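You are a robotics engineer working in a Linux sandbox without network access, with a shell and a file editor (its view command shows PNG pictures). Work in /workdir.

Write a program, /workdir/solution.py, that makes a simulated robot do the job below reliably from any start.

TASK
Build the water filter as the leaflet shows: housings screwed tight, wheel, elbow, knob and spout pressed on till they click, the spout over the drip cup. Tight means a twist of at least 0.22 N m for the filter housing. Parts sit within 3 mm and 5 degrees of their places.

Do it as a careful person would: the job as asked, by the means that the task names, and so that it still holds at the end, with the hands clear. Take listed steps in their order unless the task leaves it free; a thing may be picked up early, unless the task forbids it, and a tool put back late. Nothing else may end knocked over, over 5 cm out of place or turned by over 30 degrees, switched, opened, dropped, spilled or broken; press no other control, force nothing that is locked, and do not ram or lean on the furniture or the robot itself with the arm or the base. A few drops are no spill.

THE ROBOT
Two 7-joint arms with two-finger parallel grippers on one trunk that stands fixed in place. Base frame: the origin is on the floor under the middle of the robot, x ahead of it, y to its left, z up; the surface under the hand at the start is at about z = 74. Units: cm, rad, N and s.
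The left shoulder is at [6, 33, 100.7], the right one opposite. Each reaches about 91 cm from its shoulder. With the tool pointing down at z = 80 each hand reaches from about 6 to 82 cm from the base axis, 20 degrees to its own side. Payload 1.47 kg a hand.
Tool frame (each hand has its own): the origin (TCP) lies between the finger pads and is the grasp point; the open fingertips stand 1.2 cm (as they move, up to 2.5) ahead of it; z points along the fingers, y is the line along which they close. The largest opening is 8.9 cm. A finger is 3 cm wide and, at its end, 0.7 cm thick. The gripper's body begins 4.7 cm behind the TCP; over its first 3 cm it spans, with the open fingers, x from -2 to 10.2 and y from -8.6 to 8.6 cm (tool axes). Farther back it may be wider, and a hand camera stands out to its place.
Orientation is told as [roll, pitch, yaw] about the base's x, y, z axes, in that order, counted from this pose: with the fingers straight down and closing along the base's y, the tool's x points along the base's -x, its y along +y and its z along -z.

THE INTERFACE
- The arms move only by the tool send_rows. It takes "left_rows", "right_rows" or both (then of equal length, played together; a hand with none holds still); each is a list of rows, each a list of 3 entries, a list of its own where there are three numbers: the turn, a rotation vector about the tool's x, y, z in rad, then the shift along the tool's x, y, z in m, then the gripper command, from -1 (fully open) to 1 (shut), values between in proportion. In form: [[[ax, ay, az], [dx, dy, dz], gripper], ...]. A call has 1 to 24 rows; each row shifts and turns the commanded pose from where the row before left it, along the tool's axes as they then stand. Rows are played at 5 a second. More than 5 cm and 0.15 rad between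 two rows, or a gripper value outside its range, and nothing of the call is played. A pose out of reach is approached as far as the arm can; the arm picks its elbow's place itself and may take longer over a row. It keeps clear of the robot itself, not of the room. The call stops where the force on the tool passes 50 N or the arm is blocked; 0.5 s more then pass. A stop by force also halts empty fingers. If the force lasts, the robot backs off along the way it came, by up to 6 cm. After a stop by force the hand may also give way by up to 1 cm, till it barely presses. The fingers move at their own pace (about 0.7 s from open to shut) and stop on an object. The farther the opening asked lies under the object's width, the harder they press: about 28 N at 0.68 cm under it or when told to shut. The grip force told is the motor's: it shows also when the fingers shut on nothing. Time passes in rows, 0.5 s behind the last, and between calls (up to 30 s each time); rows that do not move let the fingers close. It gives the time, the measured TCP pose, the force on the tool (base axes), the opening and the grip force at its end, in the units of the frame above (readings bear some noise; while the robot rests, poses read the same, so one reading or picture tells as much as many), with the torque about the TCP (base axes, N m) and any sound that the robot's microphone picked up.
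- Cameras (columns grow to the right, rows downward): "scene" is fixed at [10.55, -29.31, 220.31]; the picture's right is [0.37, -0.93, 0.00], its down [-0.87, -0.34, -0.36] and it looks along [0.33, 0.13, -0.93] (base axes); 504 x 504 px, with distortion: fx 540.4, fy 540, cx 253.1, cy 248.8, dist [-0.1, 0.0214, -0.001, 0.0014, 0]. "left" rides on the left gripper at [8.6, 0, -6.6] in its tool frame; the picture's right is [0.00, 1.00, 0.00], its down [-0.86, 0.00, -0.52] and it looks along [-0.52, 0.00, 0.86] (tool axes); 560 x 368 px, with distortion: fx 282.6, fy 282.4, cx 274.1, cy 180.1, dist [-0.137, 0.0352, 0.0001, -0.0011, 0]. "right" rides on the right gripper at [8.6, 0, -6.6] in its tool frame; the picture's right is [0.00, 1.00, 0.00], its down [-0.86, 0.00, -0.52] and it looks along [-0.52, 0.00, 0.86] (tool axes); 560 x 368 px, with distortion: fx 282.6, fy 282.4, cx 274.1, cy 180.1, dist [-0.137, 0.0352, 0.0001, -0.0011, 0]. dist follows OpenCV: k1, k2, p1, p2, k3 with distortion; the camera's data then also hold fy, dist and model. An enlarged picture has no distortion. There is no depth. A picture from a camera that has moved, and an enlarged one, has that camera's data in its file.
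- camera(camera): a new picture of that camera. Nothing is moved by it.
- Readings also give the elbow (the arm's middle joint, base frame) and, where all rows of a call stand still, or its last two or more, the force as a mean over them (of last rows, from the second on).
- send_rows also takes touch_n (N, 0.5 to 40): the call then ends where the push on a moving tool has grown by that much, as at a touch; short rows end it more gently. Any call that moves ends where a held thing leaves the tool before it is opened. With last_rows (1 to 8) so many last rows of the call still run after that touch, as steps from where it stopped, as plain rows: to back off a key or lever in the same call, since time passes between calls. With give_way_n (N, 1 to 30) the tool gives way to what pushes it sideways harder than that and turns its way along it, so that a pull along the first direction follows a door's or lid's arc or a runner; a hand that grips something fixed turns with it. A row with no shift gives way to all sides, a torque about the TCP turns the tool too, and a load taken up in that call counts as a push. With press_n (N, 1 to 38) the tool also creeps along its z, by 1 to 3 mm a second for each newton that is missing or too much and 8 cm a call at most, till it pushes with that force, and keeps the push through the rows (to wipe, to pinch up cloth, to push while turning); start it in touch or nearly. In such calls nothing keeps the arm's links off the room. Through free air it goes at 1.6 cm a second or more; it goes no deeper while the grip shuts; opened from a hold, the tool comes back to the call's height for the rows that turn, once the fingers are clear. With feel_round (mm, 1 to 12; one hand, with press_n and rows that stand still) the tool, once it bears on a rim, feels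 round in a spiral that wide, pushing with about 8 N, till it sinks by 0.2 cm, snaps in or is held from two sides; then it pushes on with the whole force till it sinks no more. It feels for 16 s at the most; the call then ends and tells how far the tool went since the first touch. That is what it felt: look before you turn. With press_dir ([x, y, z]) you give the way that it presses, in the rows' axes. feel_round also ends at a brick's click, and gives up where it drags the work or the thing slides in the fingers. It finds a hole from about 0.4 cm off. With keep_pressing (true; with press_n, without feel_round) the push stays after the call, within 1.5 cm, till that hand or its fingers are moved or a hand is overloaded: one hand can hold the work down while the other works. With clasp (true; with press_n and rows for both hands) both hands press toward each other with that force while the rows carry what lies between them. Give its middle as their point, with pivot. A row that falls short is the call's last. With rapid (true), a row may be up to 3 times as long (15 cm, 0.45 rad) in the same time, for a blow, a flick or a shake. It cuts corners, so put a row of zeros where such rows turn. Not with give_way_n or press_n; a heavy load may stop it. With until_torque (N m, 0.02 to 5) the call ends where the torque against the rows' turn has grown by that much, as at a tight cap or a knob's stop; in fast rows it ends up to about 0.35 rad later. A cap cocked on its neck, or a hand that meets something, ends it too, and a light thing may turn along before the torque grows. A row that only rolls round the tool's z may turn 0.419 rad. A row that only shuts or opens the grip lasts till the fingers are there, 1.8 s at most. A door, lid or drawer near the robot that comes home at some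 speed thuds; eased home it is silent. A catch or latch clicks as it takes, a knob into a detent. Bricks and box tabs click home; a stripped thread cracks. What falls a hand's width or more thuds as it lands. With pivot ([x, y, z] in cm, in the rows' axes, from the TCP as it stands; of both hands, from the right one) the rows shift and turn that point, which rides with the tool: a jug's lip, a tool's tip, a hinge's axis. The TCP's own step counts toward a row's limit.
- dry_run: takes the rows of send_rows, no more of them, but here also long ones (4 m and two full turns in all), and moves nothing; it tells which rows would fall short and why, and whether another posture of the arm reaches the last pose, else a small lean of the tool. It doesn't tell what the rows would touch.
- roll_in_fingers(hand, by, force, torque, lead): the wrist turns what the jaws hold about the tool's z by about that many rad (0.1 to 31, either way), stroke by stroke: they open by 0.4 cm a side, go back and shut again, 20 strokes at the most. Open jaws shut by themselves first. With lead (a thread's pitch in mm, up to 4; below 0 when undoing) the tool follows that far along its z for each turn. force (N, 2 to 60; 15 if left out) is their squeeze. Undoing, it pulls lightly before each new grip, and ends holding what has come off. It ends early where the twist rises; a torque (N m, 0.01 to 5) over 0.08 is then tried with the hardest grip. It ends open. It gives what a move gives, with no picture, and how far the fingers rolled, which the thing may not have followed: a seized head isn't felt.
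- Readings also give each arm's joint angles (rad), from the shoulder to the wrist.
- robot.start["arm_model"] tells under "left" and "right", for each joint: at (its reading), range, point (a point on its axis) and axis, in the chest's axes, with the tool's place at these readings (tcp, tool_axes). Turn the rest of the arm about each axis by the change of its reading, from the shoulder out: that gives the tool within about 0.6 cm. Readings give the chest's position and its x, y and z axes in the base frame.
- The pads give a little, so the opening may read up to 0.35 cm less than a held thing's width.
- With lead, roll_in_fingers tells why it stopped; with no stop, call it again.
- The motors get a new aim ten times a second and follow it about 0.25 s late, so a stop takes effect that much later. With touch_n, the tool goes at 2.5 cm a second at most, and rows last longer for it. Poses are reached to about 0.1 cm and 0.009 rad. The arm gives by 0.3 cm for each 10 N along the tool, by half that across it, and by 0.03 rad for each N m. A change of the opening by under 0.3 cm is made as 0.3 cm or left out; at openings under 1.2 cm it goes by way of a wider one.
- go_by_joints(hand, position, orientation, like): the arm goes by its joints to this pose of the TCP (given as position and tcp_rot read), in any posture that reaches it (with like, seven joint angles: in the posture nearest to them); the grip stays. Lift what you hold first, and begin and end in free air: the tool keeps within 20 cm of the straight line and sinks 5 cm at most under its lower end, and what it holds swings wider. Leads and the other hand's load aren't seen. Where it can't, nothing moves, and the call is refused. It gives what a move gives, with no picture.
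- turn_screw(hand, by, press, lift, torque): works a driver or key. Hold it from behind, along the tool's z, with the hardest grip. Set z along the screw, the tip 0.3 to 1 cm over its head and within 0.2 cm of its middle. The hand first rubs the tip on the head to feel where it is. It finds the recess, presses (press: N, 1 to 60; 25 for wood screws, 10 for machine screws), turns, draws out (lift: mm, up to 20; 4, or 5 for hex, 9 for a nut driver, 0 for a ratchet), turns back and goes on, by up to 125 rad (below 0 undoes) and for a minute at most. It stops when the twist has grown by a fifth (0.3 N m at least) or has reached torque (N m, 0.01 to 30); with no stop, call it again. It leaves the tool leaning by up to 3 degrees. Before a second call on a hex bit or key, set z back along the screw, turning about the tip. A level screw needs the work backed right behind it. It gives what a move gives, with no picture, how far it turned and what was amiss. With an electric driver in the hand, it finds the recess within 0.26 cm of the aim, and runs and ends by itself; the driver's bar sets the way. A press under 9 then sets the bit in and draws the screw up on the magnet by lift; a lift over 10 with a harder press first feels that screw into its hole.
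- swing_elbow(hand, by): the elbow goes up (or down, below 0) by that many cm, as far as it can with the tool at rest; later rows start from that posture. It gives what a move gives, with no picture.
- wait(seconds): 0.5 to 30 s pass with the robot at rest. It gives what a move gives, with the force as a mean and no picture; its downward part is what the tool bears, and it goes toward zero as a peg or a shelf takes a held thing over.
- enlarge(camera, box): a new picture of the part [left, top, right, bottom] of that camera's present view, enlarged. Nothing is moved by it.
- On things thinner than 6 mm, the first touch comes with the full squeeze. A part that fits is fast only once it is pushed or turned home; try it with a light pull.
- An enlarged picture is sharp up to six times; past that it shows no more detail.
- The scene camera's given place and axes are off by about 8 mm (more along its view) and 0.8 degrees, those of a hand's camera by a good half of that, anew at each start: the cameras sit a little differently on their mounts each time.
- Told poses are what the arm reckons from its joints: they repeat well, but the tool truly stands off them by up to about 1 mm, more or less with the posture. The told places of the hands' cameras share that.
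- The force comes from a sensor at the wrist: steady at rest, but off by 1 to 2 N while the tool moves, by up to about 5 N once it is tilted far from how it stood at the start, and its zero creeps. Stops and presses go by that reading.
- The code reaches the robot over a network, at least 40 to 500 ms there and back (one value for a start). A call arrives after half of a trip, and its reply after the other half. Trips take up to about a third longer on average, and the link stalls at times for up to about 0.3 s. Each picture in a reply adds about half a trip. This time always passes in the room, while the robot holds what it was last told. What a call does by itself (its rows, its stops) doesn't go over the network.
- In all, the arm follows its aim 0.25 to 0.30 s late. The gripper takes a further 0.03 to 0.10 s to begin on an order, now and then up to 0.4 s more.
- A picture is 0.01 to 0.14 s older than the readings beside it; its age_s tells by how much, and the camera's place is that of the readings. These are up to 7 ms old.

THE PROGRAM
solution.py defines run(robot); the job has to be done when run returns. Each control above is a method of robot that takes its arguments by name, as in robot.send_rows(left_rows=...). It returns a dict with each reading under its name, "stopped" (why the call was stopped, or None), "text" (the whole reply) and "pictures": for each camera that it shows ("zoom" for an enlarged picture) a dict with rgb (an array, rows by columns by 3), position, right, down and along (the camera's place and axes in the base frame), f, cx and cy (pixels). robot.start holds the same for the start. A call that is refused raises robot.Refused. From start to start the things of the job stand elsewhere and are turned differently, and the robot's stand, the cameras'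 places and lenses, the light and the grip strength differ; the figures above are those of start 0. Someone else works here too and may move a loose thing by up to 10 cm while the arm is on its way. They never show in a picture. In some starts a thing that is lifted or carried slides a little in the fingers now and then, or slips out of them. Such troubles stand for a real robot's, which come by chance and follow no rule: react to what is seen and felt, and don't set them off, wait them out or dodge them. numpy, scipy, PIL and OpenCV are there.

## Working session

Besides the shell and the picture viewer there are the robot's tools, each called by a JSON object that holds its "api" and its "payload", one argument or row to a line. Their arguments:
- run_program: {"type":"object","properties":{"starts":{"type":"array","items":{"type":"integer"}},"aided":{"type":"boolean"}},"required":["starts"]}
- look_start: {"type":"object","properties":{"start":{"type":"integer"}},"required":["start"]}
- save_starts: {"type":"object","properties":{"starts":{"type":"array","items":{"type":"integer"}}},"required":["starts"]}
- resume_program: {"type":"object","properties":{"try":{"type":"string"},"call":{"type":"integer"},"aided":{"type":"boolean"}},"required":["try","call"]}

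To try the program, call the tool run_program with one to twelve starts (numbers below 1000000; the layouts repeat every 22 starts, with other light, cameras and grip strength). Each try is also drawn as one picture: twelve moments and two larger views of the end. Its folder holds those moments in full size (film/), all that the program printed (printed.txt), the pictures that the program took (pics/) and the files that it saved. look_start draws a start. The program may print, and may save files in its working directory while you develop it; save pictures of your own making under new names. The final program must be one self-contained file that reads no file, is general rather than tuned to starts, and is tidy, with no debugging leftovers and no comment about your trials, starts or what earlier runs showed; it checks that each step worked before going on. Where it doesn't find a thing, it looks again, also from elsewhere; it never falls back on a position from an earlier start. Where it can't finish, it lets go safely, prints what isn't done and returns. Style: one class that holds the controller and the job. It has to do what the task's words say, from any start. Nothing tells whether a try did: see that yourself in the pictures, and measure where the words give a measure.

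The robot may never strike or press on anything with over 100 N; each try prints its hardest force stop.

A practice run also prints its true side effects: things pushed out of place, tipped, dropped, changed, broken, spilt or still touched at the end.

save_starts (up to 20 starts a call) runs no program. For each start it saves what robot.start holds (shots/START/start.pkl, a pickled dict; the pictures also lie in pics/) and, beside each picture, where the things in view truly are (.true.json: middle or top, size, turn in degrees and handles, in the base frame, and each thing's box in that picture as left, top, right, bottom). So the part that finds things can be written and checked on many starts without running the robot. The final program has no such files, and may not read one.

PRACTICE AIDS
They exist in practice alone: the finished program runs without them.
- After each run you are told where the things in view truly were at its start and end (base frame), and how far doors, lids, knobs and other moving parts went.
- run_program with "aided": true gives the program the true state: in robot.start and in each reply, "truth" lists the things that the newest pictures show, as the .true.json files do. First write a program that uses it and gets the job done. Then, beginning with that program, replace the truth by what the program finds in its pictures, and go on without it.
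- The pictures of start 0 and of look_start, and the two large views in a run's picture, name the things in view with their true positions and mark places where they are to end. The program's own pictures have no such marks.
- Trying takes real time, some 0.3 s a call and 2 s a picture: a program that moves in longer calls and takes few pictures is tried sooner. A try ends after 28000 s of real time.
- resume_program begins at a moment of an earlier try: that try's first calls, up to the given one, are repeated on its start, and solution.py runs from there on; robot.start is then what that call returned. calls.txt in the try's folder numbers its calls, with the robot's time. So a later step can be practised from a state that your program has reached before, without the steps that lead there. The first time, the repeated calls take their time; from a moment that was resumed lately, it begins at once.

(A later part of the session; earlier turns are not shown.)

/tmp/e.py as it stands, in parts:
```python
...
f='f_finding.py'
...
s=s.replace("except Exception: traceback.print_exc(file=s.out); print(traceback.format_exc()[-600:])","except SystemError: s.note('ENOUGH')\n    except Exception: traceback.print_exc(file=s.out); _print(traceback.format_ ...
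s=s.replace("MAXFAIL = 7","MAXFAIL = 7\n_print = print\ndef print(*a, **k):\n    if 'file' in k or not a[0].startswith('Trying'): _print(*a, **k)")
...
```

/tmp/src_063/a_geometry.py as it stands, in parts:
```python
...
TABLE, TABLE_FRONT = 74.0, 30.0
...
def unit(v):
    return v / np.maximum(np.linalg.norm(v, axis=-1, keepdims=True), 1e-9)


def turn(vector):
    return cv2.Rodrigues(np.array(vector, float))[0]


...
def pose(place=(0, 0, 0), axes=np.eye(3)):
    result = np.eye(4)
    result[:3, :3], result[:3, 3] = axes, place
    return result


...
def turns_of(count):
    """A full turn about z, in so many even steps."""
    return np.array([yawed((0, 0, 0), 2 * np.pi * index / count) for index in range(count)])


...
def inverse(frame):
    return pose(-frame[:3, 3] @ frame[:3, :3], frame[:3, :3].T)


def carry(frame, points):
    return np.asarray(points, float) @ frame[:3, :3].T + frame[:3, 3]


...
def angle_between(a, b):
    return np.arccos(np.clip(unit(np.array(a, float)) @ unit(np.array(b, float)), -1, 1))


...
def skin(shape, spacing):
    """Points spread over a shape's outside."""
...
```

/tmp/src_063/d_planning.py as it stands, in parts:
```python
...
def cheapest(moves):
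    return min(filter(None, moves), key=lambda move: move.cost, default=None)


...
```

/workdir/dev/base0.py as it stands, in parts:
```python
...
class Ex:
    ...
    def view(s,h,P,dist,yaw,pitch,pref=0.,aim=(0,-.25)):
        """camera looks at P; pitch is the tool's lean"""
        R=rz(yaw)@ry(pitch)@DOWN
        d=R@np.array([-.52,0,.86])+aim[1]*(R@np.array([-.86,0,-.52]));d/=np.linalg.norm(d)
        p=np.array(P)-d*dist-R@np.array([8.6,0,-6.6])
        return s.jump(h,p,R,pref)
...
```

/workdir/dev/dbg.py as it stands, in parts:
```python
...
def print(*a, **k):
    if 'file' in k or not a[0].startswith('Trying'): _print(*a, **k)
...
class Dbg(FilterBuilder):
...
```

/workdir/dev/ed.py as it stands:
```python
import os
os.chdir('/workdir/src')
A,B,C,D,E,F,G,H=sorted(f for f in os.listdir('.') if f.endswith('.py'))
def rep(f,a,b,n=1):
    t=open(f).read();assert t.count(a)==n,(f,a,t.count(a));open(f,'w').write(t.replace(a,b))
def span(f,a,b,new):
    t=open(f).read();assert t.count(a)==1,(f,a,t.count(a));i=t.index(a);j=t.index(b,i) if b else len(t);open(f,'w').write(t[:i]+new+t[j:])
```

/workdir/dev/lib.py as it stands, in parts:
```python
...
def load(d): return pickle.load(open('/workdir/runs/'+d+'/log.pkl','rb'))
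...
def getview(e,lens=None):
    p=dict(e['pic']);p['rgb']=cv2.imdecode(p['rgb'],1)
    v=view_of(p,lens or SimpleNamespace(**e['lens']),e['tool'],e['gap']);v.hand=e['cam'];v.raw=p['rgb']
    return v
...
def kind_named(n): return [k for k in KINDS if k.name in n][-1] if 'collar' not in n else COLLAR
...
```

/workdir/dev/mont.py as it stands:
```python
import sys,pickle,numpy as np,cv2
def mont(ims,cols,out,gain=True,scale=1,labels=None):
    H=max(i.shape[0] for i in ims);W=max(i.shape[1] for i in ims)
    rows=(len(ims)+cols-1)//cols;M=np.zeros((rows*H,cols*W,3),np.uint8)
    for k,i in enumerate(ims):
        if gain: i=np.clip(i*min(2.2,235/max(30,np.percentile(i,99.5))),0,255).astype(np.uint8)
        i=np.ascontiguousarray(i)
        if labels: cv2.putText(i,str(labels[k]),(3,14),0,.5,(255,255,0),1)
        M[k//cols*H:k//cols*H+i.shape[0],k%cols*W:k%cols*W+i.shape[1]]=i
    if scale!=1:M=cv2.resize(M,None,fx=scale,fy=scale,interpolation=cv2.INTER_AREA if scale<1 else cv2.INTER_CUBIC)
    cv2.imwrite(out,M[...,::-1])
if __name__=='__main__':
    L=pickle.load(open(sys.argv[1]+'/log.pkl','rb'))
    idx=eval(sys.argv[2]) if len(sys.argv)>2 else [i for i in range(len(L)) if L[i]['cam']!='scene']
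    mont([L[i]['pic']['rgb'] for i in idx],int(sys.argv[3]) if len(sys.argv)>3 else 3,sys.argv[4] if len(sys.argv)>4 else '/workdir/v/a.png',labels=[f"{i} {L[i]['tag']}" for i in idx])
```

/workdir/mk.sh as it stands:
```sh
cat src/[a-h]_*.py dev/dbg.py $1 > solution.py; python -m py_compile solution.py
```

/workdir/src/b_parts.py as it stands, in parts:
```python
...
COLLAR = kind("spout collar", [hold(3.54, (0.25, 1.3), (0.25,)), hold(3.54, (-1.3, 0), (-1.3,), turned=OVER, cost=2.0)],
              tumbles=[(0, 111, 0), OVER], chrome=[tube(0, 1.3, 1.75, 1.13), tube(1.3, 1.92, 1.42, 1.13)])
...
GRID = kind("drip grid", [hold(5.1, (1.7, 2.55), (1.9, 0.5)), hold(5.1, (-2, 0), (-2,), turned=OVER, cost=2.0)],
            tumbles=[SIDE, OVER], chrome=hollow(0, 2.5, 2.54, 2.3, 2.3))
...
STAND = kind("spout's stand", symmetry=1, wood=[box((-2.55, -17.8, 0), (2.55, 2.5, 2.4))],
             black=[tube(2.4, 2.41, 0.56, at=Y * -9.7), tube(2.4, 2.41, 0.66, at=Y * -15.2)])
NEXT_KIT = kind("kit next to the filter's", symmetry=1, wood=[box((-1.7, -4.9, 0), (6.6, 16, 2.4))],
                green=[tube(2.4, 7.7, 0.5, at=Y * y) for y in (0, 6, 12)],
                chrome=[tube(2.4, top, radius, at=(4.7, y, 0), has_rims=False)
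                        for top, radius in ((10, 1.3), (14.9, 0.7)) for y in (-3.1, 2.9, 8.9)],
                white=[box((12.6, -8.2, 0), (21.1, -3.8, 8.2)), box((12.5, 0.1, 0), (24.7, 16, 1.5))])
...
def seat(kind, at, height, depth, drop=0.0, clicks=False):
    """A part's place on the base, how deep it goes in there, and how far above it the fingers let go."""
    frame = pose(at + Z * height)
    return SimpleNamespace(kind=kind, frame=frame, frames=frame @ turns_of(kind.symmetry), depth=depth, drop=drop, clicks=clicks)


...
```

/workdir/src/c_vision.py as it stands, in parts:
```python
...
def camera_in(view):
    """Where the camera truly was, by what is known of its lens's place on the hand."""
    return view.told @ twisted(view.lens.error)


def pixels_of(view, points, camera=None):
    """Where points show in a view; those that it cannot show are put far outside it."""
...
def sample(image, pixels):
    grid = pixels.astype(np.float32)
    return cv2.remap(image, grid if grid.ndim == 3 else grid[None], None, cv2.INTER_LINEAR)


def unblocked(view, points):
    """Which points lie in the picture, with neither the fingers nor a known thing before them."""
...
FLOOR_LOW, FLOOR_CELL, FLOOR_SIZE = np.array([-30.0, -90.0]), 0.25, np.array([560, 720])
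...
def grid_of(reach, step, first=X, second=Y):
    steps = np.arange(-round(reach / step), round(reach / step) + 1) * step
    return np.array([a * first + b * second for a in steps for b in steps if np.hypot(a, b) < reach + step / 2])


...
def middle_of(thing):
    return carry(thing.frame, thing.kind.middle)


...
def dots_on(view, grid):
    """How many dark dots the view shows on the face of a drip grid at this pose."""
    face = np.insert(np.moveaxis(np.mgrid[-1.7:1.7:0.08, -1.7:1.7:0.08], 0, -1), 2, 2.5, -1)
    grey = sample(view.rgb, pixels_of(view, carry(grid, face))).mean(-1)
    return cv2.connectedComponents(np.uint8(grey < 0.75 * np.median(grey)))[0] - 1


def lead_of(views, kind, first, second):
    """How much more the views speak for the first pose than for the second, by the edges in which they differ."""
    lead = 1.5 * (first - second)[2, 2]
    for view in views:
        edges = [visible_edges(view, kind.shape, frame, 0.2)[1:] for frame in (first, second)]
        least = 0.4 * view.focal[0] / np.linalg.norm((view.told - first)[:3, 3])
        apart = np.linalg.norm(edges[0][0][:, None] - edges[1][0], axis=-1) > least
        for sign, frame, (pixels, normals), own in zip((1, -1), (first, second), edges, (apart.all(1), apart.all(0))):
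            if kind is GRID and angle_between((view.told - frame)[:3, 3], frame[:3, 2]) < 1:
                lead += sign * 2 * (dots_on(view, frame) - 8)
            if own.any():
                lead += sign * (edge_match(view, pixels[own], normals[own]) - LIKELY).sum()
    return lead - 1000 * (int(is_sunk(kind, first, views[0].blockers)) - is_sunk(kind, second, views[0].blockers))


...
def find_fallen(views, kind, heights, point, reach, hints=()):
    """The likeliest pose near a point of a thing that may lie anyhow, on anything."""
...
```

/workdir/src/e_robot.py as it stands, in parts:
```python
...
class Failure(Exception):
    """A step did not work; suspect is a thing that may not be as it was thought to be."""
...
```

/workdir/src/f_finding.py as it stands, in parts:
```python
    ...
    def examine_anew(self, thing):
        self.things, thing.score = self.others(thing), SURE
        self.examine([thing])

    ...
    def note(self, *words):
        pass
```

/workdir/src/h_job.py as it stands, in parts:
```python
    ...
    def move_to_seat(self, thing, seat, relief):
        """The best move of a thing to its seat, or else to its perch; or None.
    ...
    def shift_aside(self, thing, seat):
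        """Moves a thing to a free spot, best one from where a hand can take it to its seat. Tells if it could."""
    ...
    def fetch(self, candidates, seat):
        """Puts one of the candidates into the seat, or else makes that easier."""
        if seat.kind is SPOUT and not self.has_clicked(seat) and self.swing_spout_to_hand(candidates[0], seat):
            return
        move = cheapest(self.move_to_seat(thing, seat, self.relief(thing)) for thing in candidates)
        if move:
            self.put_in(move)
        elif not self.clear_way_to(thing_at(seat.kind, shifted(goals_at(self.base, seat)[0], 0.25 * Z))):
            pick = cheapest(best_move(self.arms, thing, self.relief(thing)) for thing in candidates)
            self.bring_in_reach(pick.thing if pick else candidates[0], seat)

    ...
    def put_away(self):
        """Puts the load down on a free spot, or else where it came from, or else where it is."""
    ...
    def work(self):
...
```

View /workdir/v/a.png

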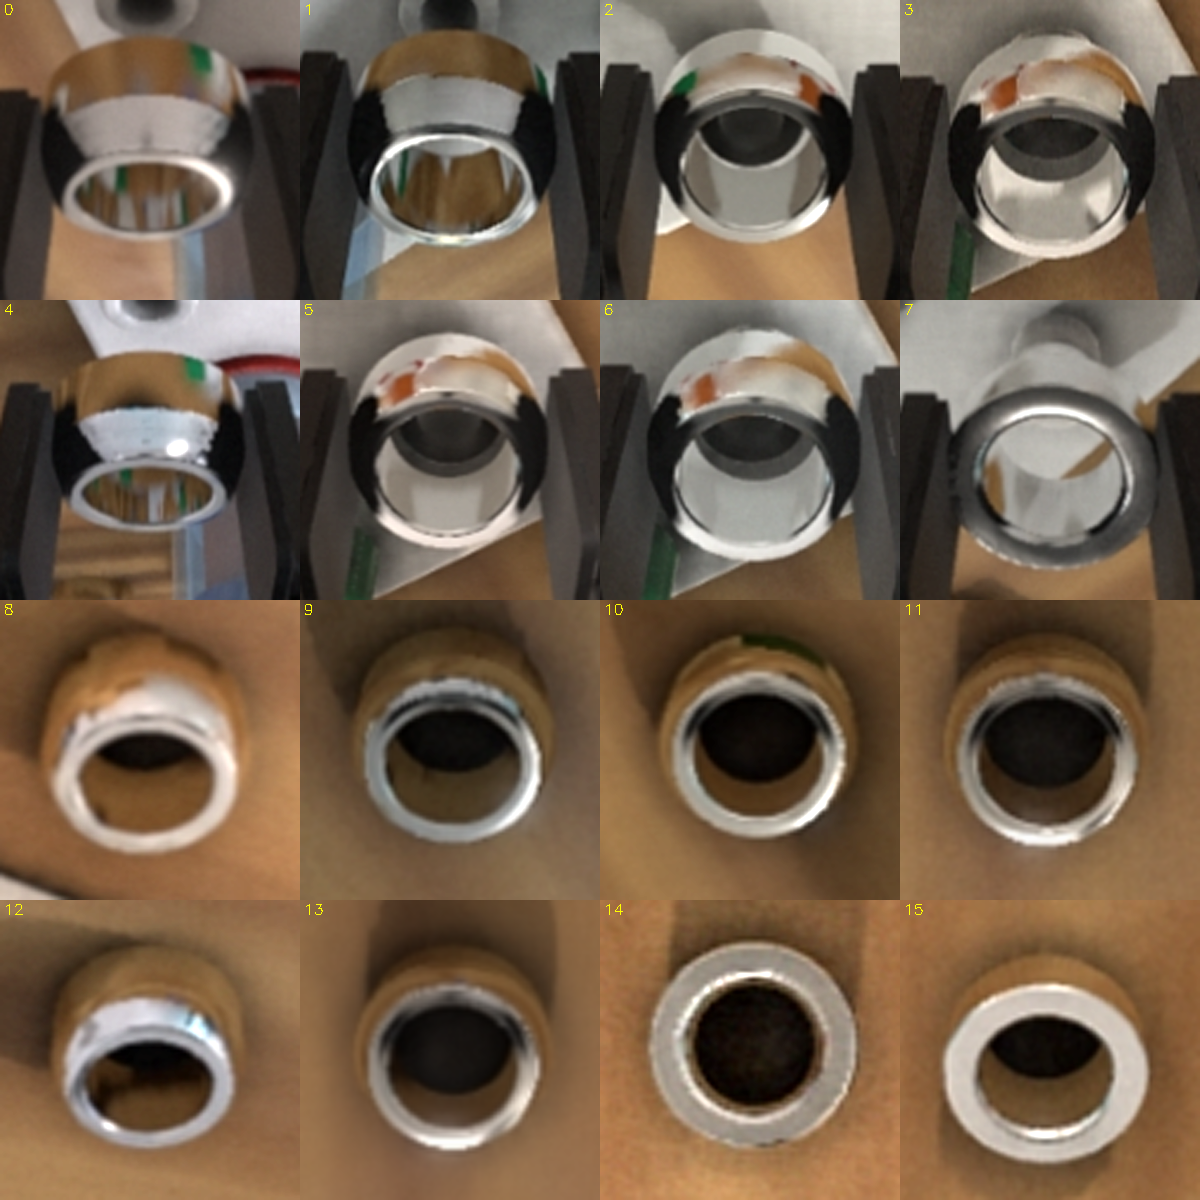

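```bash
cd /workdir/dev; cat > t38.py <<'E'
from lib import *
def rim_fit(view, collar):
    """How well the end of a collar that faces the view shows the rim it should: broad below, narrow on top."""
    eye = carry(inverse(collar), camera_in(view)[:3, 3])
    circles = np.multiply.outer((1.0, 1.27, 1.6, 1.9), turns_of(24)[:, :3, 0]) + Z * 1.92 * (eye[2] > 1)
    points = carry(collar, circles.reshape(-1, 3) + grid_of(0.4, 0.06)[:, None])
    tones = np.log(sample(view.rgb, pixels_of(view, points)) + 25.0).reshape(-1, 4, 24, 3)
    bore, inner, outer = np.linalg.norm(np.diff(tones, axis=1), axis=-1).clip(0, 0.5).mean(2).T
    best = (bore + np.abs(outer - inner)).argmax()
    return (inner - outer)[best] * np.sign(eye[2] - 1),bore[best],inner[best],outer[best]
import os
if not os.path.exists('/tmp/col.pkl'):
  out=[]
  for d in sorted(glob.glob('/workdir/runs/06[236]_*')):
    P=pickle.load(open(d+'/log.pkl','rb'))['pics']
    for i,e in enumerate(P):
        if e['tool'] is None or not e['truth']:continue
        t=[t for t in e['truth'] if 'collar' in t['name']]
        if not t:continue
        t=t[0]
        if np.linalg.norm(np.array(e['pic']['position'])-t['centre'])>25 or 10<t['tilt']<170:continue
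        out.append((d,i,e,t))
  pickle.dump(out,open('/tmp/col.pkl','wb'))
R={}
for d,i,e,t in pickle.load(open('/tmp/col.pkl','rb')):
        v=getview(e);v.blockers=[(STAND.shape if 'stand' in n else NEXT_KIT.shape if 'next' in n else kind_named(n).shape,f) for n,f in e['things'] if 'collar' not in n and 'base' not in n]
        f0=pose(np.array(t['centre'])-Z*.96)
        if unblocked(v,carry(f0,COLLAR.shape.skin[:50])).mean()<.8:continue
        eye=carry(inverse(f0),camera_in(v)[:3,3])
        if angle_between(eye,Z)>.9:continue
        z=t['centre'][2];w='table' if z<75.3 else 'seat' if z<78 else 'hand'
        if w=='seat' and any('spout'==n for n,f in e['things'] if abs(f[:2,3]-t['centre'][:2]).max()<2):continue
        R.setdefault((t['tilt']>90,w),[]).append(rim_fit(v,f0)[0])
for k in sorted(R):print(k,np.sort(R[k]).round(2))
E
python t38.py
```

```text
(False, 'hand') [-0.18 -0.12  0.15  0.16  0.17  0.18  0.2   0.21  0.21  0.21  0.21  0.22  0.22  0.22  0.22  0.22  0.22  0.23  0.24  0.24  0.25  0.27]
(False, 'seat') [-0.15 -0.15 -0.14 -0.14 -0.13 -0.12 -0.1  -0.08 -0.08 -0.07 -0.05 -0.04  0.08  0.1   0.1   0.12  0.13  0.13  0.13  0.13  0.14  0.15  0.15  0.16
  0.17  0.17  0.17  0.17  0.17  0.18  0.18  0.19  0.19  0.19  0.2   0.2   0.21  0.21  0.22  0.22  0.24  0.25  0.25  0.27  0.29  0.29  0.35]
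(False, 'table') [-0.19 -0.14  0.11  0.12  0.12  0.12  0.14  0.15  0.16  0.16  0.18  0.18  0.18  0.19  0.19  0.19  0.19  0.19  0.19  0.2   0.2   0.2   0.2   0.21
  0.21  0.21  0.22  0.22  0.22  0.23  0.23  0.23  0.24  0.24  0.24  0.24  0.24  0.24  0.25  0.25  0.25  0.25  0.25  0.25  0.25  0.25  0.26  0.26
  0.26  0.26  0.27  0.27  0.27  0.27  0.28  0.28  0.28  0.28  0.28  0.28  0.29  0.29  0.29  0.29  0.3   0.3   0.3   0.31  0.31  0.31  0.31  0.31]
(True, 'hand') [0.18 0.25]
(True, 'seat') [-0.25 -0.22 -0.21 -0.2  -0.19 -0.18 -0.18 -0.15 -0.13 -0.11 -0.11 -0.09  0.12  0.12  0.13  0.13  0.15  0.15  0.16  0.17  0.2 ]
(True, 'table') [-0.33 -0.32 -0.26]
```

```bash
cd /workdir/dev; cat > t39.py <<'E'
from lib import *
D=[]
for d,i,e,t in pickle.load(open('/tmp/col.pkl','rb')):
        v=getview(e);v.blockers=[(STAND.shape if 'stand' in n else NEXT_KIT.shape if 'next' in n else kind_named(n).shape,f) for n,f in e['things'] if 'collar' not in n and 'base' not in n]
        f0=pose(np.array(t['centre'])-Z*.96)
        if unblocked(v,carry(f0,COLLAR.shape.skin[:50])).mean()<.8:continue
        eye=carry(inverse(f0),camera_in(v)[:3,3])
        if angle_between(eye,Z)>.9:continue
        z=t['centre'][2];w='table' if z<75.3 else 'seat' if z<78 else 'hand'
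        if w=='seat' and (i>20 if '066' in d else any('spout' in u['name'] and 'collar' not in u['name'] and np.linalg.norm(np.array(u['centre'])-t['centre'])<10 for u in e['truth']) or not any('collar' in n for n,f in e['things'])):continue
        D.append((t['tilt']>90,w,v,f0))
def m1(view, collar, rs=(0.98,1.28,1.6,1.9), cap=.5, q=30):
    circles = np.multiply.outer(rs, turns_of(24)[:, :3, 0]) + Z * 1.92
    points = carry(collar, circles.reshape(-1, 3) + grid_of(0.4, 0.06)[:, None])
    tones = np.log(sample(view.rgb, pixels_of(view, points)) + 25.0).reshape(-1, 4, 24, 3)
    bore, inner, outer = np.moveaxis(np.linalg.norm(np.diff(tones, axis=1), axis=-1).clip(0, cap),1,0)
    return np.minimum(bore,inner).mean(1).max()-np.minimum(bore,outer-inner).mean(1).max()
def m2(view, collar, rs=(0.98,1.28,1.6,1.9), cap=.5):
    circles = np.multiply.outer(rs, turns_of(24)[:, :3, 0]) + Z * 1.92
    points = carry(collar, circles.reshape(-1, 3) + grid_of(0.4, 0.06)[:, None])
    tones = np.log(sample(view.rgb, pixels_of(view, points)) + 25.0).reshape(-1, 4, 24, 3)
    bore, inner, outer = np.moveaxis(np.linalg.norm(np.diff(tones, axis=1), axis=-1).clip(0, cap),1,0)
    return -np.minimum(bore,outer-inner).mean(1).max()
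def m3(view, collar, cap=.5):
    circles = np.multiply.outer((0.98,1.33,1.47,1.62,1.9), turns_of(24)[:, :3, 0]) + Z * 1.92
    points = carry(collar, circles.reshape(-1, 3) + grid_of(0.4, 0.05)[:, None])
    tones = np.log(sample(view.rgb, pixels_of(view, points)) + 25.0).reshape(-1, 5, 24, 3)
    j=np.linalg.norm(np.diff(tones, axis=1), axis=-1).clip(0, cap)
    return -(np.minimum(j[:,0],j[:,3])-j[:,1]-j[:,2]).mean(1).max()
for f in (m1,m2,m3):
    R={}
    for a,w,v,f0 in D:R.setdefault((a,w),[]).append(f(v,f0))
    print(f.__name__)
    for k in sorted(R):print(k,len(R[k]),np.sort(R[k]).round(2)[:10])
E
python t39.py
```

```text
m1
(False, 'hand') 22 [0.22 0.24 0.26 0.27 0.28 0.28 0.29 0.29 0.31 0.31]
(False, 'seat') 50 [0.03 0.05 0.08 0.1  0.11 0.12 0.12 0.14 0.15 0.15]
(False, 'table') 72 [0.23 0.23 0.24 0.24 0.25 0.25 0.26 0.26 0.27 0.3 ]
(True, 'hand') 2 [0.32 0.36]
(True, 'seat') 3 [0.07 0.14 0.27]
(True, 'table') 3 [-0.    0.06  0.1 ]
m2
(False, 'hand') 22 [-0.17 -0.15 -0.15 -0.15 -0.15 -0.14 -0.14 -0.14 -0.13 -0.13]
(False, 'seat') 50 [-0.14 -0.14 -0.14 -0.13 -0.13 -0.13 -0.12 -0.12 -0.11 -0.11]
(False, 'table') 72 [-0.19 -0.19 -0.19 -0.18 -0.18 -0.17 -0.17 -0.17 -0.14 -0.13]
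(True, 'hand') 2 [-0.07 -0.05]
(True, 'seat') 3 [-0.18 -0.13 -0.1 ]
(True, 'table') 3 [-0.37 -0.33 -0.28]
m3
(False, 'hand') 22 [0.1  0.1  0.1  0.11 0.11 0.11 0.11 0.11 0.12 0.13]
(False, 'seat') 50 [-0.03  0.    0.01  0.01  0.02  0.03  0.04  0.04  0.04  0.04]
(False, 'table') 72 [-0.05 -0.03 -0.03 -0.03 -0.02 -0.01 -0.   -0.    0.    0.  ]
(True, 'hand') 2 [0.24 0.29]
(True, 'seat') 3 [-0.16 -0.11 -0.07]
(True, 'table') 3 [-0.41 -0.37 -0.25]
```

```bash
cd /workdir/dev; cat > e84.py <<'E'
from ed import *
rep(C,'''def lead_of(''','''def underside_shown(view, collar):
    """Above zero where the end of a collar that faces the view is its broad underside, below where it is its narrow top."""
    eye = carry(inverse(collar), camera_in(view)[:3, 3])
    circles = np.multiply.outer((0.98, 1.33, 1.47, 1.62, 1.9), turns_of(24)[:, :3, 0]) + Z * 1.92 * (eye[2] > 0)
    points = carry(collar, circles.reshape(-1, 3) + grid_of(0.4, 0.05)[:, None])
    tones = np.log(sample(view.rgb, pixels_of(view, points)) + 25.0).reshape(-1, 5, 24, 3)
    bore, *face, rim = np.linalg.norm(np.diff(tones, axis=1), axis=-1).clip(0, 0.5).swapaxes(0, 1)
    return (np.minimum(bore, rim) - sum(face)).mean(1).max() - 0.13


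def lead_of(''')
rep(C,'''            if kind is GRID and angle_between((view.told - frame)[:3, 3], frame[:3, 2]) < 1:
                lead += sign * 2 * (dots_on(view, frame) - 8)
''','''            facing = unit((view.told - frame)[:3, 3]) @ frame[:3, 2]
            if kind is GRID and facing > 0.55:
                lead += sign * 2 * (dots_on(view, frame) - 8)
            if kind is COLLAR and abs(facing) > 0.6:
                lead -= sign * 60 * np.sign(facing) * underside_shown(view, frame)
''')
rep(H,'''            return
        move = cheapest(self.move_to_seat(''','''            return
        if seat.kind is COLLAR and candidates[0].is_examined and not candidates[0].flat and self.shift_aside(candidates[0], seat):
            self.examine_anew(candidates[0])  # which end is up shows only against the table
            return
        move = cheapest(self.move_to_seat(''')
E
python e84.py; cat > t40.py <<'E'
from lib import *
P=pickle.load(open('/workdir/runs/066_start121/log.pkl','rb'))['pics']
H=np.full(FLOOR_SIZE,TABLE,np.float32)
def go(es):
    t=[t for t in es[-1]['truth'] if 'collar' in t['name']][0];vs=[getview(e) for e in es]
    th=find_fallen(vs,COLLAR,H,np.array(t['centre']),3,[pose(np.array(t['centre'])-Z*.96)])
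    print(t['tilt'],'->',np.degrees(angle_between(th.frame[:3,2],Z)).round(),round(th.score,2),th.flat,(middle_of(th)-t['centre']).round(1))
go(P[4:6]);go(P[5:7]);go([P[4],P[6]])
for d,i in (('063_start123',(89,90)),('063_start122',(107,111)),('063_start125',(101,105)),('063_start120',(117,121)),('063_start117',(19,81))):
    Q=pickle.load(open('/workdir/runs/'+d+'/log.pkl','rb'))['pics'];go([Q[k] for k in i])
E
python t40.py; cat x5.py; cat dbg.py
```

```text
180 -> 180.0 0.86 True [-0.1 -0.1 -0. ]
180 -> 180.0 0.83 True [-0.1 -0.  -0. ]
180 -> 180.0 0.92 True [-0.1 -0.1 -0. ]
0 -> 0.0 0.73 True [-0.2 -0.  -0. ]
0 -> 0.0 0.75 True [ 0.1  0.  -0. ]
0 -> 0.0 0.9 True [ 0.  -0.1 -0. ]
0 -> 0.0 0.76 True [ 0.1 -0.1 -0. ]
0 -> 0.0 0.71 True [-0.   0.1 -0. ]
MAXFAIL = 14
done = []
_ins = Dbg.insert
def insert(s, seat):
    n = done.count(seat.kind.name)
    if among(seat.kind, LIKE_THEIR_SEATS) and n < 2:
        done.append(seat.kind.name)
        if n == 0:
            goal = s.bring_over(free_places(s.relief(), seat.kind, np.eye(4), 1)[0], 3)
            s.set_opening(s.hand, s.load.grasp.width + 1.5); s.bring_over(goals_at(s.base, seat), seat.depth + 2.5)
        else:
            goal = s.bring_over(goals_at(s.base, seat), seat.depth + 2.5)
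            s.move_load(shifted(goal, Z * (seat.depth - .5)), touch_n=5); s.set_opening(s.hand, s.load.grasp.width + 1.5)
        s.note('FORCED DROP', n); s.check_hold()
    return _ins(s, seat)
Dbg.insert = insert
def main(s): s.work()


MAXFAIL = 7
_print = print
def print(*a, **k):
    if 'file' in k or not a[0].startswith('Trying'): _print(*a, **k)
import pickle, time, sys, json, traceback
np.set_printoptions(precision=2, suppress=True, linewidth=200)
class Dbg(FilterBuilder):
    def __init__(s, robot):
        s.out = open('out.txt', 'w', buffering=1); s.pics = []; s.n = 0; s.truth = []; s.t0 = time.time()
        s.resumed = robot.start['t'] > 1
        if s.resumed:
            old = pickle.load(open('/workdir/shots/0/start.pkl', 'rb'))
            class R:
                start = old
            super().__init__(R); s.robot, s.state = robot, robot.start
        else: super().__init__(robot)
        if s.resumed: s.restore()
        s.keep(robot.start)
    def checkpoint(s, tag):
        import os, copy
        os.makedirs('/workdir/ck', exist_ok=True)
        d = {k: v for k, v in vars(s).items() if k not in ('robot', 'state', 'out', 'pics', 't0', 'resumed', 'fails')}
        class P(pickle.Pickler):
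            def persistent_id(p, o):
                for k, v in globals().items():
                    if k.isupper() and v is o and isinstance(o, SimpleNamespace): return k
                if o is s.base.kind: return 'None'
                for i, v in enumerate(SEATS):
                    if v is o: return 'SEATS[%d]' % i
        import gzip
        with gzip.open('/workdir/ck/%s.gz' % s.key(), 'wb', 1) as f: P(f).dump(d)
        s.note('CHECKPOINT', tag, 'call', s.n, 't', s.state['t'], '/workdir/ck/%s.gz' % s.key())
    def key(s): return '_'.join('%.0f' % v for v in (*s.state['left_position'], *s.state['right_position'])) + '_%.0f' % s.state['t']
    def restore(s):
        import gzip, glob
        class U(pickle.Unpickler):
            def persistent_load(p, k): return eval(k)
        here = np.array(s.key().split('_'), float)
        f = min(glob.glob('/workdir/ck/*.gz'), key=lambda f: np.abs(np.array(f[12:-3].split('_'), float) - here).sum())
        vars(s).update(U(gzip.open(f)).load()); s.base.kind = built(s.filled); s.note('restored', f, s.key())
    def true_local(s, name, near):
        if not s.truth: return
        b = [t for t in s.truth if 'filter base' in t['name']][-1]
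        B = yawed((*b['centre'][:2], TABLE), np.radians(b['yaw'])) @ pose((0, 3.55, 0))
        for t in s.last_truth:
            if t['name'].endswith(name) and np.linalg.norm((carry(inverse(B), t['centre']) - near)[:2]) < 6: s.note('TRUE', carry(inverse(B), t['centre']), 'z', np.array(t['foot_top_z']) - 74, 'tilt', t['tilt'], 'yaw', (t['yaw'] - b['yaw']) % 360)
    def keep(s, r):
        if r.get('truth'): s.last_truth = r['truth']
        for t in r.get('truth') or []:
            s.truth = [o for o in s.truth if not (o['name'] == t['name'] and np.linalg.norm(np.subtract(o['centre'], t['centre'])) < 1)] + [t]
    def note(s, *w):
        if w[0] == 'SEATS' and (w[2] is None or w[2] > .4): return
        print('   ', *w, file=s.out)
        if w[0] == 'FALLEN': s.note('TRUE', *[(t['centre'], t['tilt']) for t in s.truth if w[1] in t['name']][-3:])
        if w[0] == 'PLACED': s.true_local(w[1], w[2])
        if w[0] in ('SEATED', 'SURVEYED'): s.send('right', [STILL]); s.checkpoint(w[-1])
        if w[0] == 'FAILURE':
            s.fails = getattr(s, 'fails', 0) + 1
            if s.fails > MAXFAIL: raise SystemError('enough')
    def call(s, control, **k):
        s.state.pop('truth', None)
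        try: super().call(control, **k); r = s.state
        except Refusal as e:
            print('REFUSED', control, e, file=s.out); raise
        s.n += 1; s.keep(r)
        h = k.get('hand') or k.get('camera') or ('left' if 'left_rows' in k else 'right')
        if control in ('camera', 'enlarge'):
            p = r['pictures'][h if control == 'camera' else 'zoom']
            q = dict(p); q['rgb'] = cv2.imencode('.png', p['rgb'])[1]
            s.pics.append(dict(n=s.n, cam=h, pic=q, tool=s.tool(h) if h != 'scene' else None, gap=s.gap(h) if h != 'scene' else None, truth=r.get('truth'),
                               lens=dict(vars(s.lenses[h])) if h != 'scene' else None, things=[(t.kind.name, t.frame.copy()) for t in s.things] + [(q.kind.name, s.base.frame @ q.frame) for q in s.filled]))
            print(s.n, 'pic', len(s.pics) - 1, h, file=s.out)
        else:
            o = {a: b for a, b in k.items() if not a.endswith('rows') and a not in ('hand', 'position', 'orientation', 'like', 'press_dir')}
            extra = [l for l in r['text'].split('\n') if l and not l.startswith(('t:', 'left_', 'right_', 'chest', 'truth', 'stops so far')) and 'joints allow' not in l]
            print(s.n, control[:4], h[0], o or '', 'p', np.array(r[h + '_position']), 'F', np.array(r[h + '_wrist_force']).round(1), 'M', np.array(r[h + '_moment']), 'g', r[h + '_finger_gap'], r[h + '_grip_force'], ' '.join(extra).replace('the force on the tool changed by as much as was asked','TOUCH').split('; the commanded pose')[0][:500], *[l for l in extra if l.startswith('heard')], file=s.out)
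        return r['stopped']
    def build(s):
        if not s.resumed: return super().build()
        if not s.filled: s.persist(s.fetch_early)
        if not s.open_seats(): s.persist(s.inspect)
        s.fill_seats()
    def look_again(s, point, suspect):
        super().look_again(point, suspect)
        for seat in SEATS:
            if s.lacking(seat.kind) and seat is last_seat(seat.kind): s.note('LACKING', seat.kind.name, [(t['centre'], t['tilt']) for t in s.truth if seat.kind.name in t['name']][-2:])
    def inspect(s):
        r = super().inspect()
        if s.truth and not s.open_seats(): s.true_end()
        return r
    def true_end(s):
        for name, spots in ():
            for at in spots:
                with suppress(Failure): s.look_at(carry(s.base.frame, at), 20)
                T = {t['name']: t for t in s.last_truth}
                if name in T and 'water filter base' in T:
                    b, t = T['water filter base'], T[name]
                    B = yawed((*b['centre'][:2], TABLE), np.radians(b['yaw'])) @ pose((0, 3.55, 0))
                    s.note('END', name, carry(inverse(B), t['centre']), 'z', np.array(t['foot_top_z']) - 74, 'tilt', t['tilt'], 'yaw', (t['yaw'] - b['yaw'] + 180) % 360 - 180)
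                    break
    def save(s):
        s.note('real %.0f s, cpu %.0f s, sim %.0f s' % (time.time() - s.t0, time.process_time(), s.state['t']))
        pickle.dump(dict(pics=s.pics, truth=s.truth), open('log.pkl', 'wb'))
def run(robot):
    s = Dbg(robot)
    try: main(s)
    except SystemError: s.note('ENOUGH')
    except Exception: traceback.print_exc(file=s.out); _print(traceback.format_exc()[-300:])
    finally: s.save()
def main(s): s.work()
```

```bash
cd /workdir; sed 's/among(seat.kind, LIKE_THEIR_SEATS) and n < 2/seat.kind is COLLAR and n < 2/' dev/x5.py > dev/x6.py; sh mk.sh dev/x6.py; ls ck | head; cat dev/sum.sh
```

```text
31_36_102_56_5_93_2097.gz
31_36_102_59_-11_98_1183.gz
55_5_87_31_-36_102_1364.gz
56_5_87_31_-35_102_1464.gz
65_-1_97_31_-36_102_1197.gz
66_6_85_31_-35_102_1539.gz
66_6_86_31_-36_102_2024.gz
for d in /workdir/runs/$1*; do echo "== ${d##*/} $(grep -c SEATED $d/out.txt) seated; $(tail -1 $d/printed.txt | cut -c1-100) $(grep real $d/out.txt)"; grep -n -e FAILURE -e ENOUGH -e Error -e AIM -e PLUCK -e PARK -e STAGE -e leant -e "height of" -e END -e "PLACED spout .1" -e "PLACED elbow .-1[56]" $d/out.txt | cut -c1-140; done
```

{"api": "resume_program", "payload": {
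  "try": "runs/063_start121",
  "call": 446,
  "aided": true
}}

```text
start 121: the program ran to its end; ended at 1576 s after 171 calls; force stops 0; side effects: none; picture: runs/067_start121/film.png
truly, at the start (base frame, cm): water filter base middle [62.6, -8.4, 76.4], turned 97.0 degrees; sealing ring middle [43.1, 30.2, 75.4], turned 107.0 degrees; sediment cartridge middle [75.1, 17.9, 77.5], turned -129.0 degrees; cartridge cap middle [35.5, -16.4, 75.1], turned -32.0 degrees; sealing ring middle [45.2, 23.0, 75.4], turned 107.0 degrees; carbon cartridge middle [40.0, -7.5, 77.5], turned 85.0 degrees; cartridge cap middle [64.3, -34.3, 75.1], turned -21.0 degrees; sealing ring middle [47.4, 15.9, 75.4], turned 107.0 degrees; mineral cartridge middle [61.8, 36.2, 77.5], turned 175.0 degrees; cartridge cap middle [58.0, -46.0, 75.1], turned -35.0 degrees; top bar middle [75.4, -8.5, 75.4], turned -90.0 degrees; spout collar middle [83.7, -44.3, 75.0], turned 168.0 degrees; drip cup middle [55.4, -36.5, 75.1], turned -167.0 degrees; drip grid middle [46.9, -42.1, 75.3], turned -126.0 degrees; filter housing middle [88.3, 29.2, 76.7], turned 145.0 degrees; filter housing middle [65.1, 22.7, 76.7], turned 79.0 degrees
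truly, at the end (base frame, cm): water filter base middle [62.6, -8.3, 76.4], turned 96.0 degrees; sealing ring middle [58.7, -11.2, 77.0], turned 114.0 degrees; sediment cartridge middle [59.7, -19.4, 80.3], turned -123.0 degrees; sealing ring middle [57.8, -3.1, 77.0], turned 113.0 degrees; carbon cartridge middle [58.8, -11.3, 80.3], turned 92.0 degrees; cartridge cap middle [59.8, -19.5, 84.1], turned 1.0 degrees; sealing ring middle [59.7, -19.5, 77.0], turned 62.0 degrees; mineral cartridge middle [57.9, -3.0, 80.3], turned 89.0 degrees; cartridge cap middle [57.9, -2.9, 84.1], turned 16.0 degrees; top bar middle [58.8, -11.2, 88.1], turned -83.0 degrees; spout collar middle [55.6, 4.6, 77.8], turned -157.0 degrees; drip cup middle [66.0, 5.8, 75.9], turned -12.0 degrees; drip grid middle [66.0, 5.7, 76.5], turned -165.0 degrees; filter housing middle [57.9, -3.0, 82.7], turned 70.0 degrees; filter housing middle [59.7, -19.5, 82.7], turned 71.0 degrees; filter housing middle [58.8, -11.2, 82.7], turned 74.0 degrees
The water filter is built.
```

```bash
cd /workdir; grep -v -e "^[0-9]" -e route -e "load \[" runs/067_start121/out.txt | cut -c1-170 | head -70
```

```text
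    restored /workdir/ck/31_36_102_59_-11_98_1183.gz 31_35_102_59_-11_98_1184
    TAKE spout collar right cost 3.6 lean 15 w 3.54 [ 83.68 -44.44  74.  ]
    refit spout collar [-0.09  0.07  0.  ] 0.88
    FORCED DROP 0
    FAILURE the spout collar left the fingers
    refit base [-0.03 -0.04  0.  ] 0.78
    refit drip cup [-0.01 -0.11  0.  ] 0.65
    refit drip grid [0.05 0.04 0.  ] 0.76
    FALLEN spout collar [43.8  -0.15 74.96] tilt 0.0 0.84 flat True reach 14
    TRUE ([47.4, 2.6, 94.0], 17) ([44.0, 0.1, 78.3], 0) ([43.9, -0.1, 75.0], 0)
    found spout collar (43.8 -0.1 74.0) up 1.0 s 0.83
    FALLEN spout collar [43.84 -0.15 74.96] tilt 0.0 0.83 flat True reach 3
    TRUE ([47.4, 2.6, 94.0], 17) ([44.0, 0.1, 78.3], 0) ([43.9, -0.1, 75.0], 0)
    TAKE spout collar right cost 2.4 lean 0 w 3.54 [43.84 -0.15 74.  ]
    refit spout collar [-0.02 -0.01  0.  ] 0.71
    FORCED DROP 1
    FAILURE the spout collar left the fingers
    refit base [ 0.02 -0.    0.  ] 0.81
    refit drip cup [ 0.06 -0.02  0.  ] 0.68
    refit drip grid [-0.04 -0.02  0.  ] 0.72
    FALLEN spout collar [55.51  4.54 77.76] tilt 0.0 0.67 flat False reach 14
    TRUE ([55.6, 4.6, 82.6], 0) ([55.4, 4.6, 79.1], 1) ([55.6, 4.6, 77.8], 0)
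    found spout collar (56.2 32.7 76.1) up -0.4 s 0.38 (60.5 37.6 76.1) up -0.4 s 0.31 (59.7 32.8 76.1) up -0.4 s 0.29 (80.3 -19.0 76.1) up -0.4 s 0.29
    FALLEN spout collar [55.51  4.54 77.76] tilt 0.0 0.77 flat False reach 3
    TRUE ([55.6, 4.6, 82.6], 0) ([55.4, 4.6, 79.1], 1) ([55.6, 4.6, 77.8], 0)
    STAGE spout collar 4.9 [44.    0.   74.25]
    TAKE spout collar left cost 2.9 lean 15 w 3.54 [55.51  4.54 76.8 ]
    refit spout collar [-0.02  0.03  0.  ] 0.8
    height [ 0.06 -0.01  0.06]
    refit spout collar [ 0.04 -0.07  0.  ] 0.89
    FALLEN spout collar [43.98 -0.06 74.96] tilt 0.0 0.86 flat True reach 3
    TRUE ([44.1, 0.0, 84.2], 0) ([44.1, 0.0, 78.3], 0) ([44.1, 0.0, 75.0], 0)
    TAKE spout collar left cost 2.0 lean 15 w 3.54 [43.98 -0.06 74.  ]
    refit spout collar [0.08 0.03 0.  ] 0.87
    refit base [-0.06  0.02  0.  ] 0.81
    off [-0.11  0.04 -4.95]
    refit base [-0.05 -0.03  0.  ] 0.87
    off [ 0.01  0.05 -2.36]
    height [ 0.08 -0.09  0.34]
    refit base [0.01 0.05 0.  ] 0.82
    refit spout collar [ 0.02 -0.05  0.32] 0.82
    PLACED spout collar [13.54  1.98  3.12] tilt 1.0 yaw 45.0 0.82
    TRUE [13.67  1.92  3.8 ] z [2.8 4.7] tilt 0 yaw 106.0
    SEATED spout collar
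    CHECKPOINT spout collar call 536 t 1399.3 /workdir/ck/55_5_87_31_-36_102_1399.gz
    TAKE drip cup right cost 0.3 lean 0 w 5.82 [ 55.44 -36.75  74.  ]
    refit drip cup [-0.05  0.2   0.  ] 0.82
    refit base [ 0.06 -0.08  0.  ] 0.8
    off [ 0.19  0.   -3.46]
    refit base [0.   0.01 0.  ] 0.83
    off [-0.05  0.05 -1.08]
    height [ 0.01  0.01 -0.04]
    refit base [ 0.01 -0.04  0.  ] 0.79
    refit drip cup [0.03 0.02 0.01] 0.84
    PLACED drip cup [13.61 -8.44  0.78] tilt 0.6 yaw 90.0 0.84
    TRUE [13.59 -8.54  1.9 ] z [0.8 3. ] tilt 0 yaw 252.0
    SEATED drip cup
    CHECKPOINT drip cup call 555 t 1440.6 /workdir/ck/31_36_102_66_6_85_1441.gz
    TAKE drip grid right cost 0.6 lean 0 w 5.1 [ 46.83 -42.19  74.  ]
    refit drip grid [-0.01  0.04  0.  ] 0.85
    refit base [0.03 0.04 0.  ] 0.81
    off [-0.07  0.06 -4.57]
    refit base [-0.01 -0.02  0.  ] 0.83
    off [ 0.05  0.01 -2.21]
    height [0.05 0.03 0.02]
    refit base [-0.    0.05  0.  ] 0.83
    refit drip grid [ 0.03 -0.03 -0.03] 0.92
    PLACED drip grid [13.56 -8.43  1.12] tilt 0.5 yaw -105.0 0.92
    TRUE [13.49 -8.53  2.5 ] z [1.2 3.8] tilt 0 yaw 98.0
    SEATED drip grid
```

```bash
cd /workdir; cat > dev/x6.py <<'E'
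MAXFAIL = 8
done = []
_fetch, _ins = Dbg.fetch, Dbg.insert
def fetch(s, candidates, seat):
    if seat.kind is COLLAR and not done:
        done.append(1); candidates[0].frame = candidates[0].frame @ pose(Z * 1.92, turn(Y * np.pi)); s.note('FALSE BELIEF')
    return _fetch(s, candidates, seat)
def insert(s, seat):
    if seat.kind is COLLAR and len(done) == 1:
        done.append(1); load = s.load; s.put_away(); s.note('FORCED DOUBT'); raise Failure('doubt', load)
    return _ins(s, seat)
Dbg.fetch, Dbg.insert = fetch, insert
def main(s): s.work()
E
sh mk.sh dev/x6.py
```

```text
(no output)
```

{"api": "resume_program", "payload": {
  "try": "runs/063_start121",
  "call": 446,
  "aided": true
}}

```text
start 121: the program ran to its end; ended at 1513 s after 149 calls; force stops 0; side effects: none; picture: runs/068_start121/film.png
truly, at the start (base frame, cm): water filter base middle [62.6, -8.4, 76.4], turned 97.0 degrees; sealing ring middle [43.1, 30.2, 75.4], turned 107.0 degrees; sediment cartridge middle [75.1, 17.9, 77.5], turned -129.0 degrees; cartridge cap middle [35.5, -16.4, 75.1], turned -32.0 degrees; sealing ring middle [45.2, 23.0, 75.4], turned 107.0 degrees; carbon cartridge middle [40.0, -7.5, 77.5], turned 85.0 degrees; cartridge cap middle [64.3, -34.3, 75.1], turned -21.0 degrees; sealing ring middle [47.4, 15.9, 75.4], turned 107.0 degrees; mineral cartridge middle [61.8, 36.2, 77.5], turned 175.0 degrees; cartridge cap middle [58.0, -46.0, 75.1], turned -35.0 degrees; top bar middle [75.4, -8.5, 75.4], turned -90.0 degrees; spout collar middle [83.7, -44.3, 75.0], turned 168.0 degrees; drip cup middle [55.4, -36.5, 75.1], turned -167.0 degrees; drip grid middle [46.9, -42.1, 75.3], turned -126.0 degrees; filter housing middle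 [88.3, 29.2, 76.7], turned 145.0 degrees; filter housing middle [65.1, 22.7, 76.7], turned 79.0 degrees
truly, at the end (base frame, cm): water filter base middle [62.6, -8.3, 76.4], turned 96.0 degrees; sealing ring middle [58.7, -11.2, 77.0], turned 114.0 degrees; sediment cartridge middle [59.7, -19.4, 80.3], turned -123.0 degrees; sealing ring middle [57.8, -3.1, 77.0], turned 114.0 degrees; carbon cartridge middle [58.8, -11.3, 80.3], turned 92.0 degrees; cartridge cap middle [59.8, -19.5, 84.1], turned 1.0 degrees; sealing ring middle [59.7, -19.5, 77.0], turned 62.0 degrees; mineral cartridge middle [57.9, -3.0, 80.3], turned 89.0 degrees; cartridge cap middle [57.8, -3.0, 84.1], turned 16.0 degrees; top bar middle [58.8, -11.2, 88.1], turned -83.0 degrees; spout collar middle [55.6, 4.7, 77.8], turned -143.0 degrees; drip cup middle [66.0, 5.8, 75.9], turned -11.0 degrees; drip grid middle [66.0, 5.7, 76.5], turned 31.0 degrees; filter housing middle [57.9, -3.0, 82.7], turned 70.0 degrees; filter housing middle [59.7, -19.5, 82.7], turned 71.0 degrees; filter housing middle [58.8, -11.2, 82.7], turned 74.0 degrees
The water filter is built.
```

```bash
cd /workdir; grep -v -e "^[0-9]" -e route -e "load \[" runs/068_start121/out.txt | cut -c1-170 | head -60
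```

```text
    restored /workdir/ck/31_36_102_59_-11_98_1183.gz 31_35_102_59_-11_98_1184
    FALSE BELIEF
    STAGE spout collar 50.7 [43.1   0.   76.35]
    TAKE spout collar right cost 7.8 lean 30 w 3.54 [ 83.68 -44.44  75.92]
    refit spout collar [-0.05 -0.    0.  ] 0.59
    FAILURE the fingers did not close on the spout collar
    refit drip cup [-0.03 -0.01  0.  ] 0.76
    swings [0.56 0.47 0.47 0.39 0.38] [ -0.12  -6.52   5.14 -17.69  16.03]
    refit spout [-0.09  0.08  0.  ] 0.56
    FALLEN spout collar [ 84.7  -45.48  74.96] tilt 0.0 0.88 flat True reach 14
    TRUE ([84.8, -45.4, 75.0], 0)
    found spout collar (84.7 -45.5 74.0) up 1.0 s 0.86
    FALLEN spout collar [ 84.73 -45.51  74.96] tilt 0.0 0.97 flat True reach 3
    TRUE ([84.8, -45.4, 75.0], 0)
    TAKE spout collar right cost 3.6 lean 30 w 3.54 [ 84.73 -45.51  74.  ]
    refit spout collar [ 0.01 -0.02  0.  ] 0.95
    height [-0.04 -0.01  0.37]
    refit spout collar [-0.01 -0.02  0.  ] 0.91
    FORCED DOUBT
    FAILURE doubt
    FALLEN spout collar [43.02  6.01 74.96] tilt 0.0 0.82 flat True reach 3
    TRUE ([46.4, 8.7, 95.0], 17) ([43.1, 5.9, 78.2], 0) ([43.1, 6.1, 75.0], 0)
    refit base [-0.12  0.12  0.  ] 0.75
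    refit drip grid [0.02 0.65 0.  ] 0.73
    refit spout collar [-0.02  0.05  0.  ] 0.85
    TAKE spout collar left cost 2.0 lean 15 w 3.54 [43.    6.07 74.  ]
    refit spout collar [-0.03 -0.02  0.  ] 0.82
    refit base [-0.03 -0.16  0.  ] 0.78
    off [ 0.04 -0.2  -4.71]
    refit base [ 0.02 -0.02  0.  ] 0.87
    off [ 0.02  0.12 -2.51]
    height [ 0.03 -0.01  0.17]
    refit base [-0.01  0.03  0.  ] 0.8
    refit spout collar [ 0.05  0.02 -0.41] 0.84
    PLACED spout collar [13.6   1.95  2.39] tilt 1.0 yaw -30.0 0.84
    TRUE [13.66  1.83  3.8 ] z [2.8 4.7] tilt 0 yaw 120.0
    SEATED spout collar
    CHECKPOINT spout collar call 514 t 1344.0 /workdir/ck/56_5_87_31_-35_102_1344.gz
    TAKE drip cup right cost 0.3 lean 0 w 5.82 [ 55.35 -36.63  74.  ]
    refit drip cup [0.04 0.06 0.  ] 0.81
    refit base [ 0.1  -0.08  0.  ] 0.81
    off [ 0.13  0.02 -3.49]
    refit base [-0.02  0.02  0.  ] 0.87
    off [ 0.06  0.02 -1.03]
    height [ 0.04  0.03 -0.03]
    refit base [-0.02 -0.01  0.  ] 0.79
    refit drip cup [ 0.03  0.06 -0.04] 0.85
    PLACED drip cup [13.64 -8.43  0.73] tilt 0.9 yaw 90.0 0.85
    TRUE [13.59 -8.54  1.9 ] z [0.8 3. ] tilt 0 yaw 252.0
    SEATED drip cup
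    CHECKPOINT drip cup call 533 t 1382.8 /workdir/ck/31_36_102_66_6_85_1383.gz
    TAKE drip grid right cost 0.6 lean 0 w 5.1 [ 46.83 -41.57  74.  ]
    refit drip grid [-0.01 -0.59  0.  ] 0.86
    refit base [0.04 0.02 0.  ] 0.8
    off [ 0.16  0.08 -4.52]
    refit base [ 0.   -0.02  0.  ] 0.79
    off [ 0.06 -0.06 -2.18]
    height [0.06 0.   0.07]
    refit base [-0.02 -0.01  0.  ] 0.8
    refit drip grid [ 0.04  0.   -0.1 ] 0.94
```

```bash
cd /workdir; mkdir -p /tmp/ck_keep; cp ck/31_36_102_59_-11_98_1183.gz ck/31_36_102_56_5_93_2097.gz /tmp/ck_keep/; rm ck/*; cp /tmp/ck_keep/*1183.gz ck/; sh mk.sh dev/x0.py; grep -n -E "^ *(46[0-3])" runs/066_start121/calls.txt | cut -c1-150
```

```text
460:460 1216.1 s go_by_joints
461:461 1217.4 s send_rows
462:462 1221.1 s send_rows
463:463 1222.9 s go_by_joints
```

{"api": "resume_program", "payload": {
  "try": "runs/066_start121",
  "call": 462,
  "aided": true
}}

```text
start 121: the program ran to its end; ended at 1698 s after 202 calls; force stops 0; side effects: none; picture: runs/069_start121/film.png
truly, at the start (base frame, cm): water filter base middle [62.6, -8.4, 76.4], turned 97.0 degrees; sealing ring middle [43.1, 30.2, 75.4], turned 107.0 degrees; sediment cartridge middle [75.1, 17.9, 77.5], turned -129.0 degrees; cartridge cap middle [35.5, -16.4, 75.1], turned -32.0 degrees; sealing ring middle [45.2, 23.0, 75.4], turned 107.0 degrees; carbon cartridge middle [40.0, -7.5, 77.5], turned 85.0 degrees; cartridge cap middle [64.3, -34.3, 75.1], turned -21.0 degrees; sealing ring middle [47.4, 15.9, 75.4], turned 107.0 degrees; mineral cartridge middle [61.8, 36.2, 77.5], turned 175.0 degrees; cartridge cap middle [58.0, -46.0, 75.1], turned -35.0 degrees; top bar middle [75.4, -8.5, 75.4], turned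 -90.0 degrees; spout collar middle [83.7, -44.3, 75.0], turned 168.0 degrees; drip cup middle [55.4, -36.5, 75.1], turned -167.0 degrees; drip grid middle [46.9, -42.1, 75.3], turned -126.0 degrees; filter housing middle [88.3, 29.2, 76.7], turned 145.0 degrees; filter housing middle [65.1, 22.7, 76.7], turned 79.0 degrees
truly, at the end (base frame, cm): water filter base middle [62.6, -8.3, 76.4], turned 97.0 degrees; sealing ring middle [58.7, -11.2, 77.0], turned 114.0 degrees; sediment cartridge middle [59.7, -19.4, 80.3], turned -123.0 degrees; cartridge cap middle [58.8, -11.3, 84.1], turned -42.0 degrees; sealing ring middle [57.8, -3.1, 77.0], turned 114.0 degrees; carbon cartridge middle [58.8, -11.3, 80.3], turned 92.0 degrees; cartridge cap middle [59.8, -19.5, 84.1], turned 1.0 degrees; sealing ring middle [59.7, -19.5, 77.0], turned 62.0 degrees; mineral cartridge middle [57.8, -3.0, 80.3], turned 89.0 degrees; cartridge cap middle [57.8, -3.0, 84.1], turned 16.0 degrees; top bar middle [58.8, -11.2, 88.1], turned -83.0 degrees; spout collar middle [44.4, 0.1, 75.8], turned -124.0 degrees; drip grid middle [46.9, -42.1, 75.3], turned -126.0 degrees; filter housing middle [57.8, -3.0, 82.7], turned 70.0 degrees; filter housing middle [59.7, -19.5, 82.7], turned 71.0 degrees; filter housing middle [58.8, -11.3, 82.7], turned 74.0 degrees
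Giving up: the spout collar is not where it should be.
Not in place: spout collar, drip cup, drip grid, spout.
```

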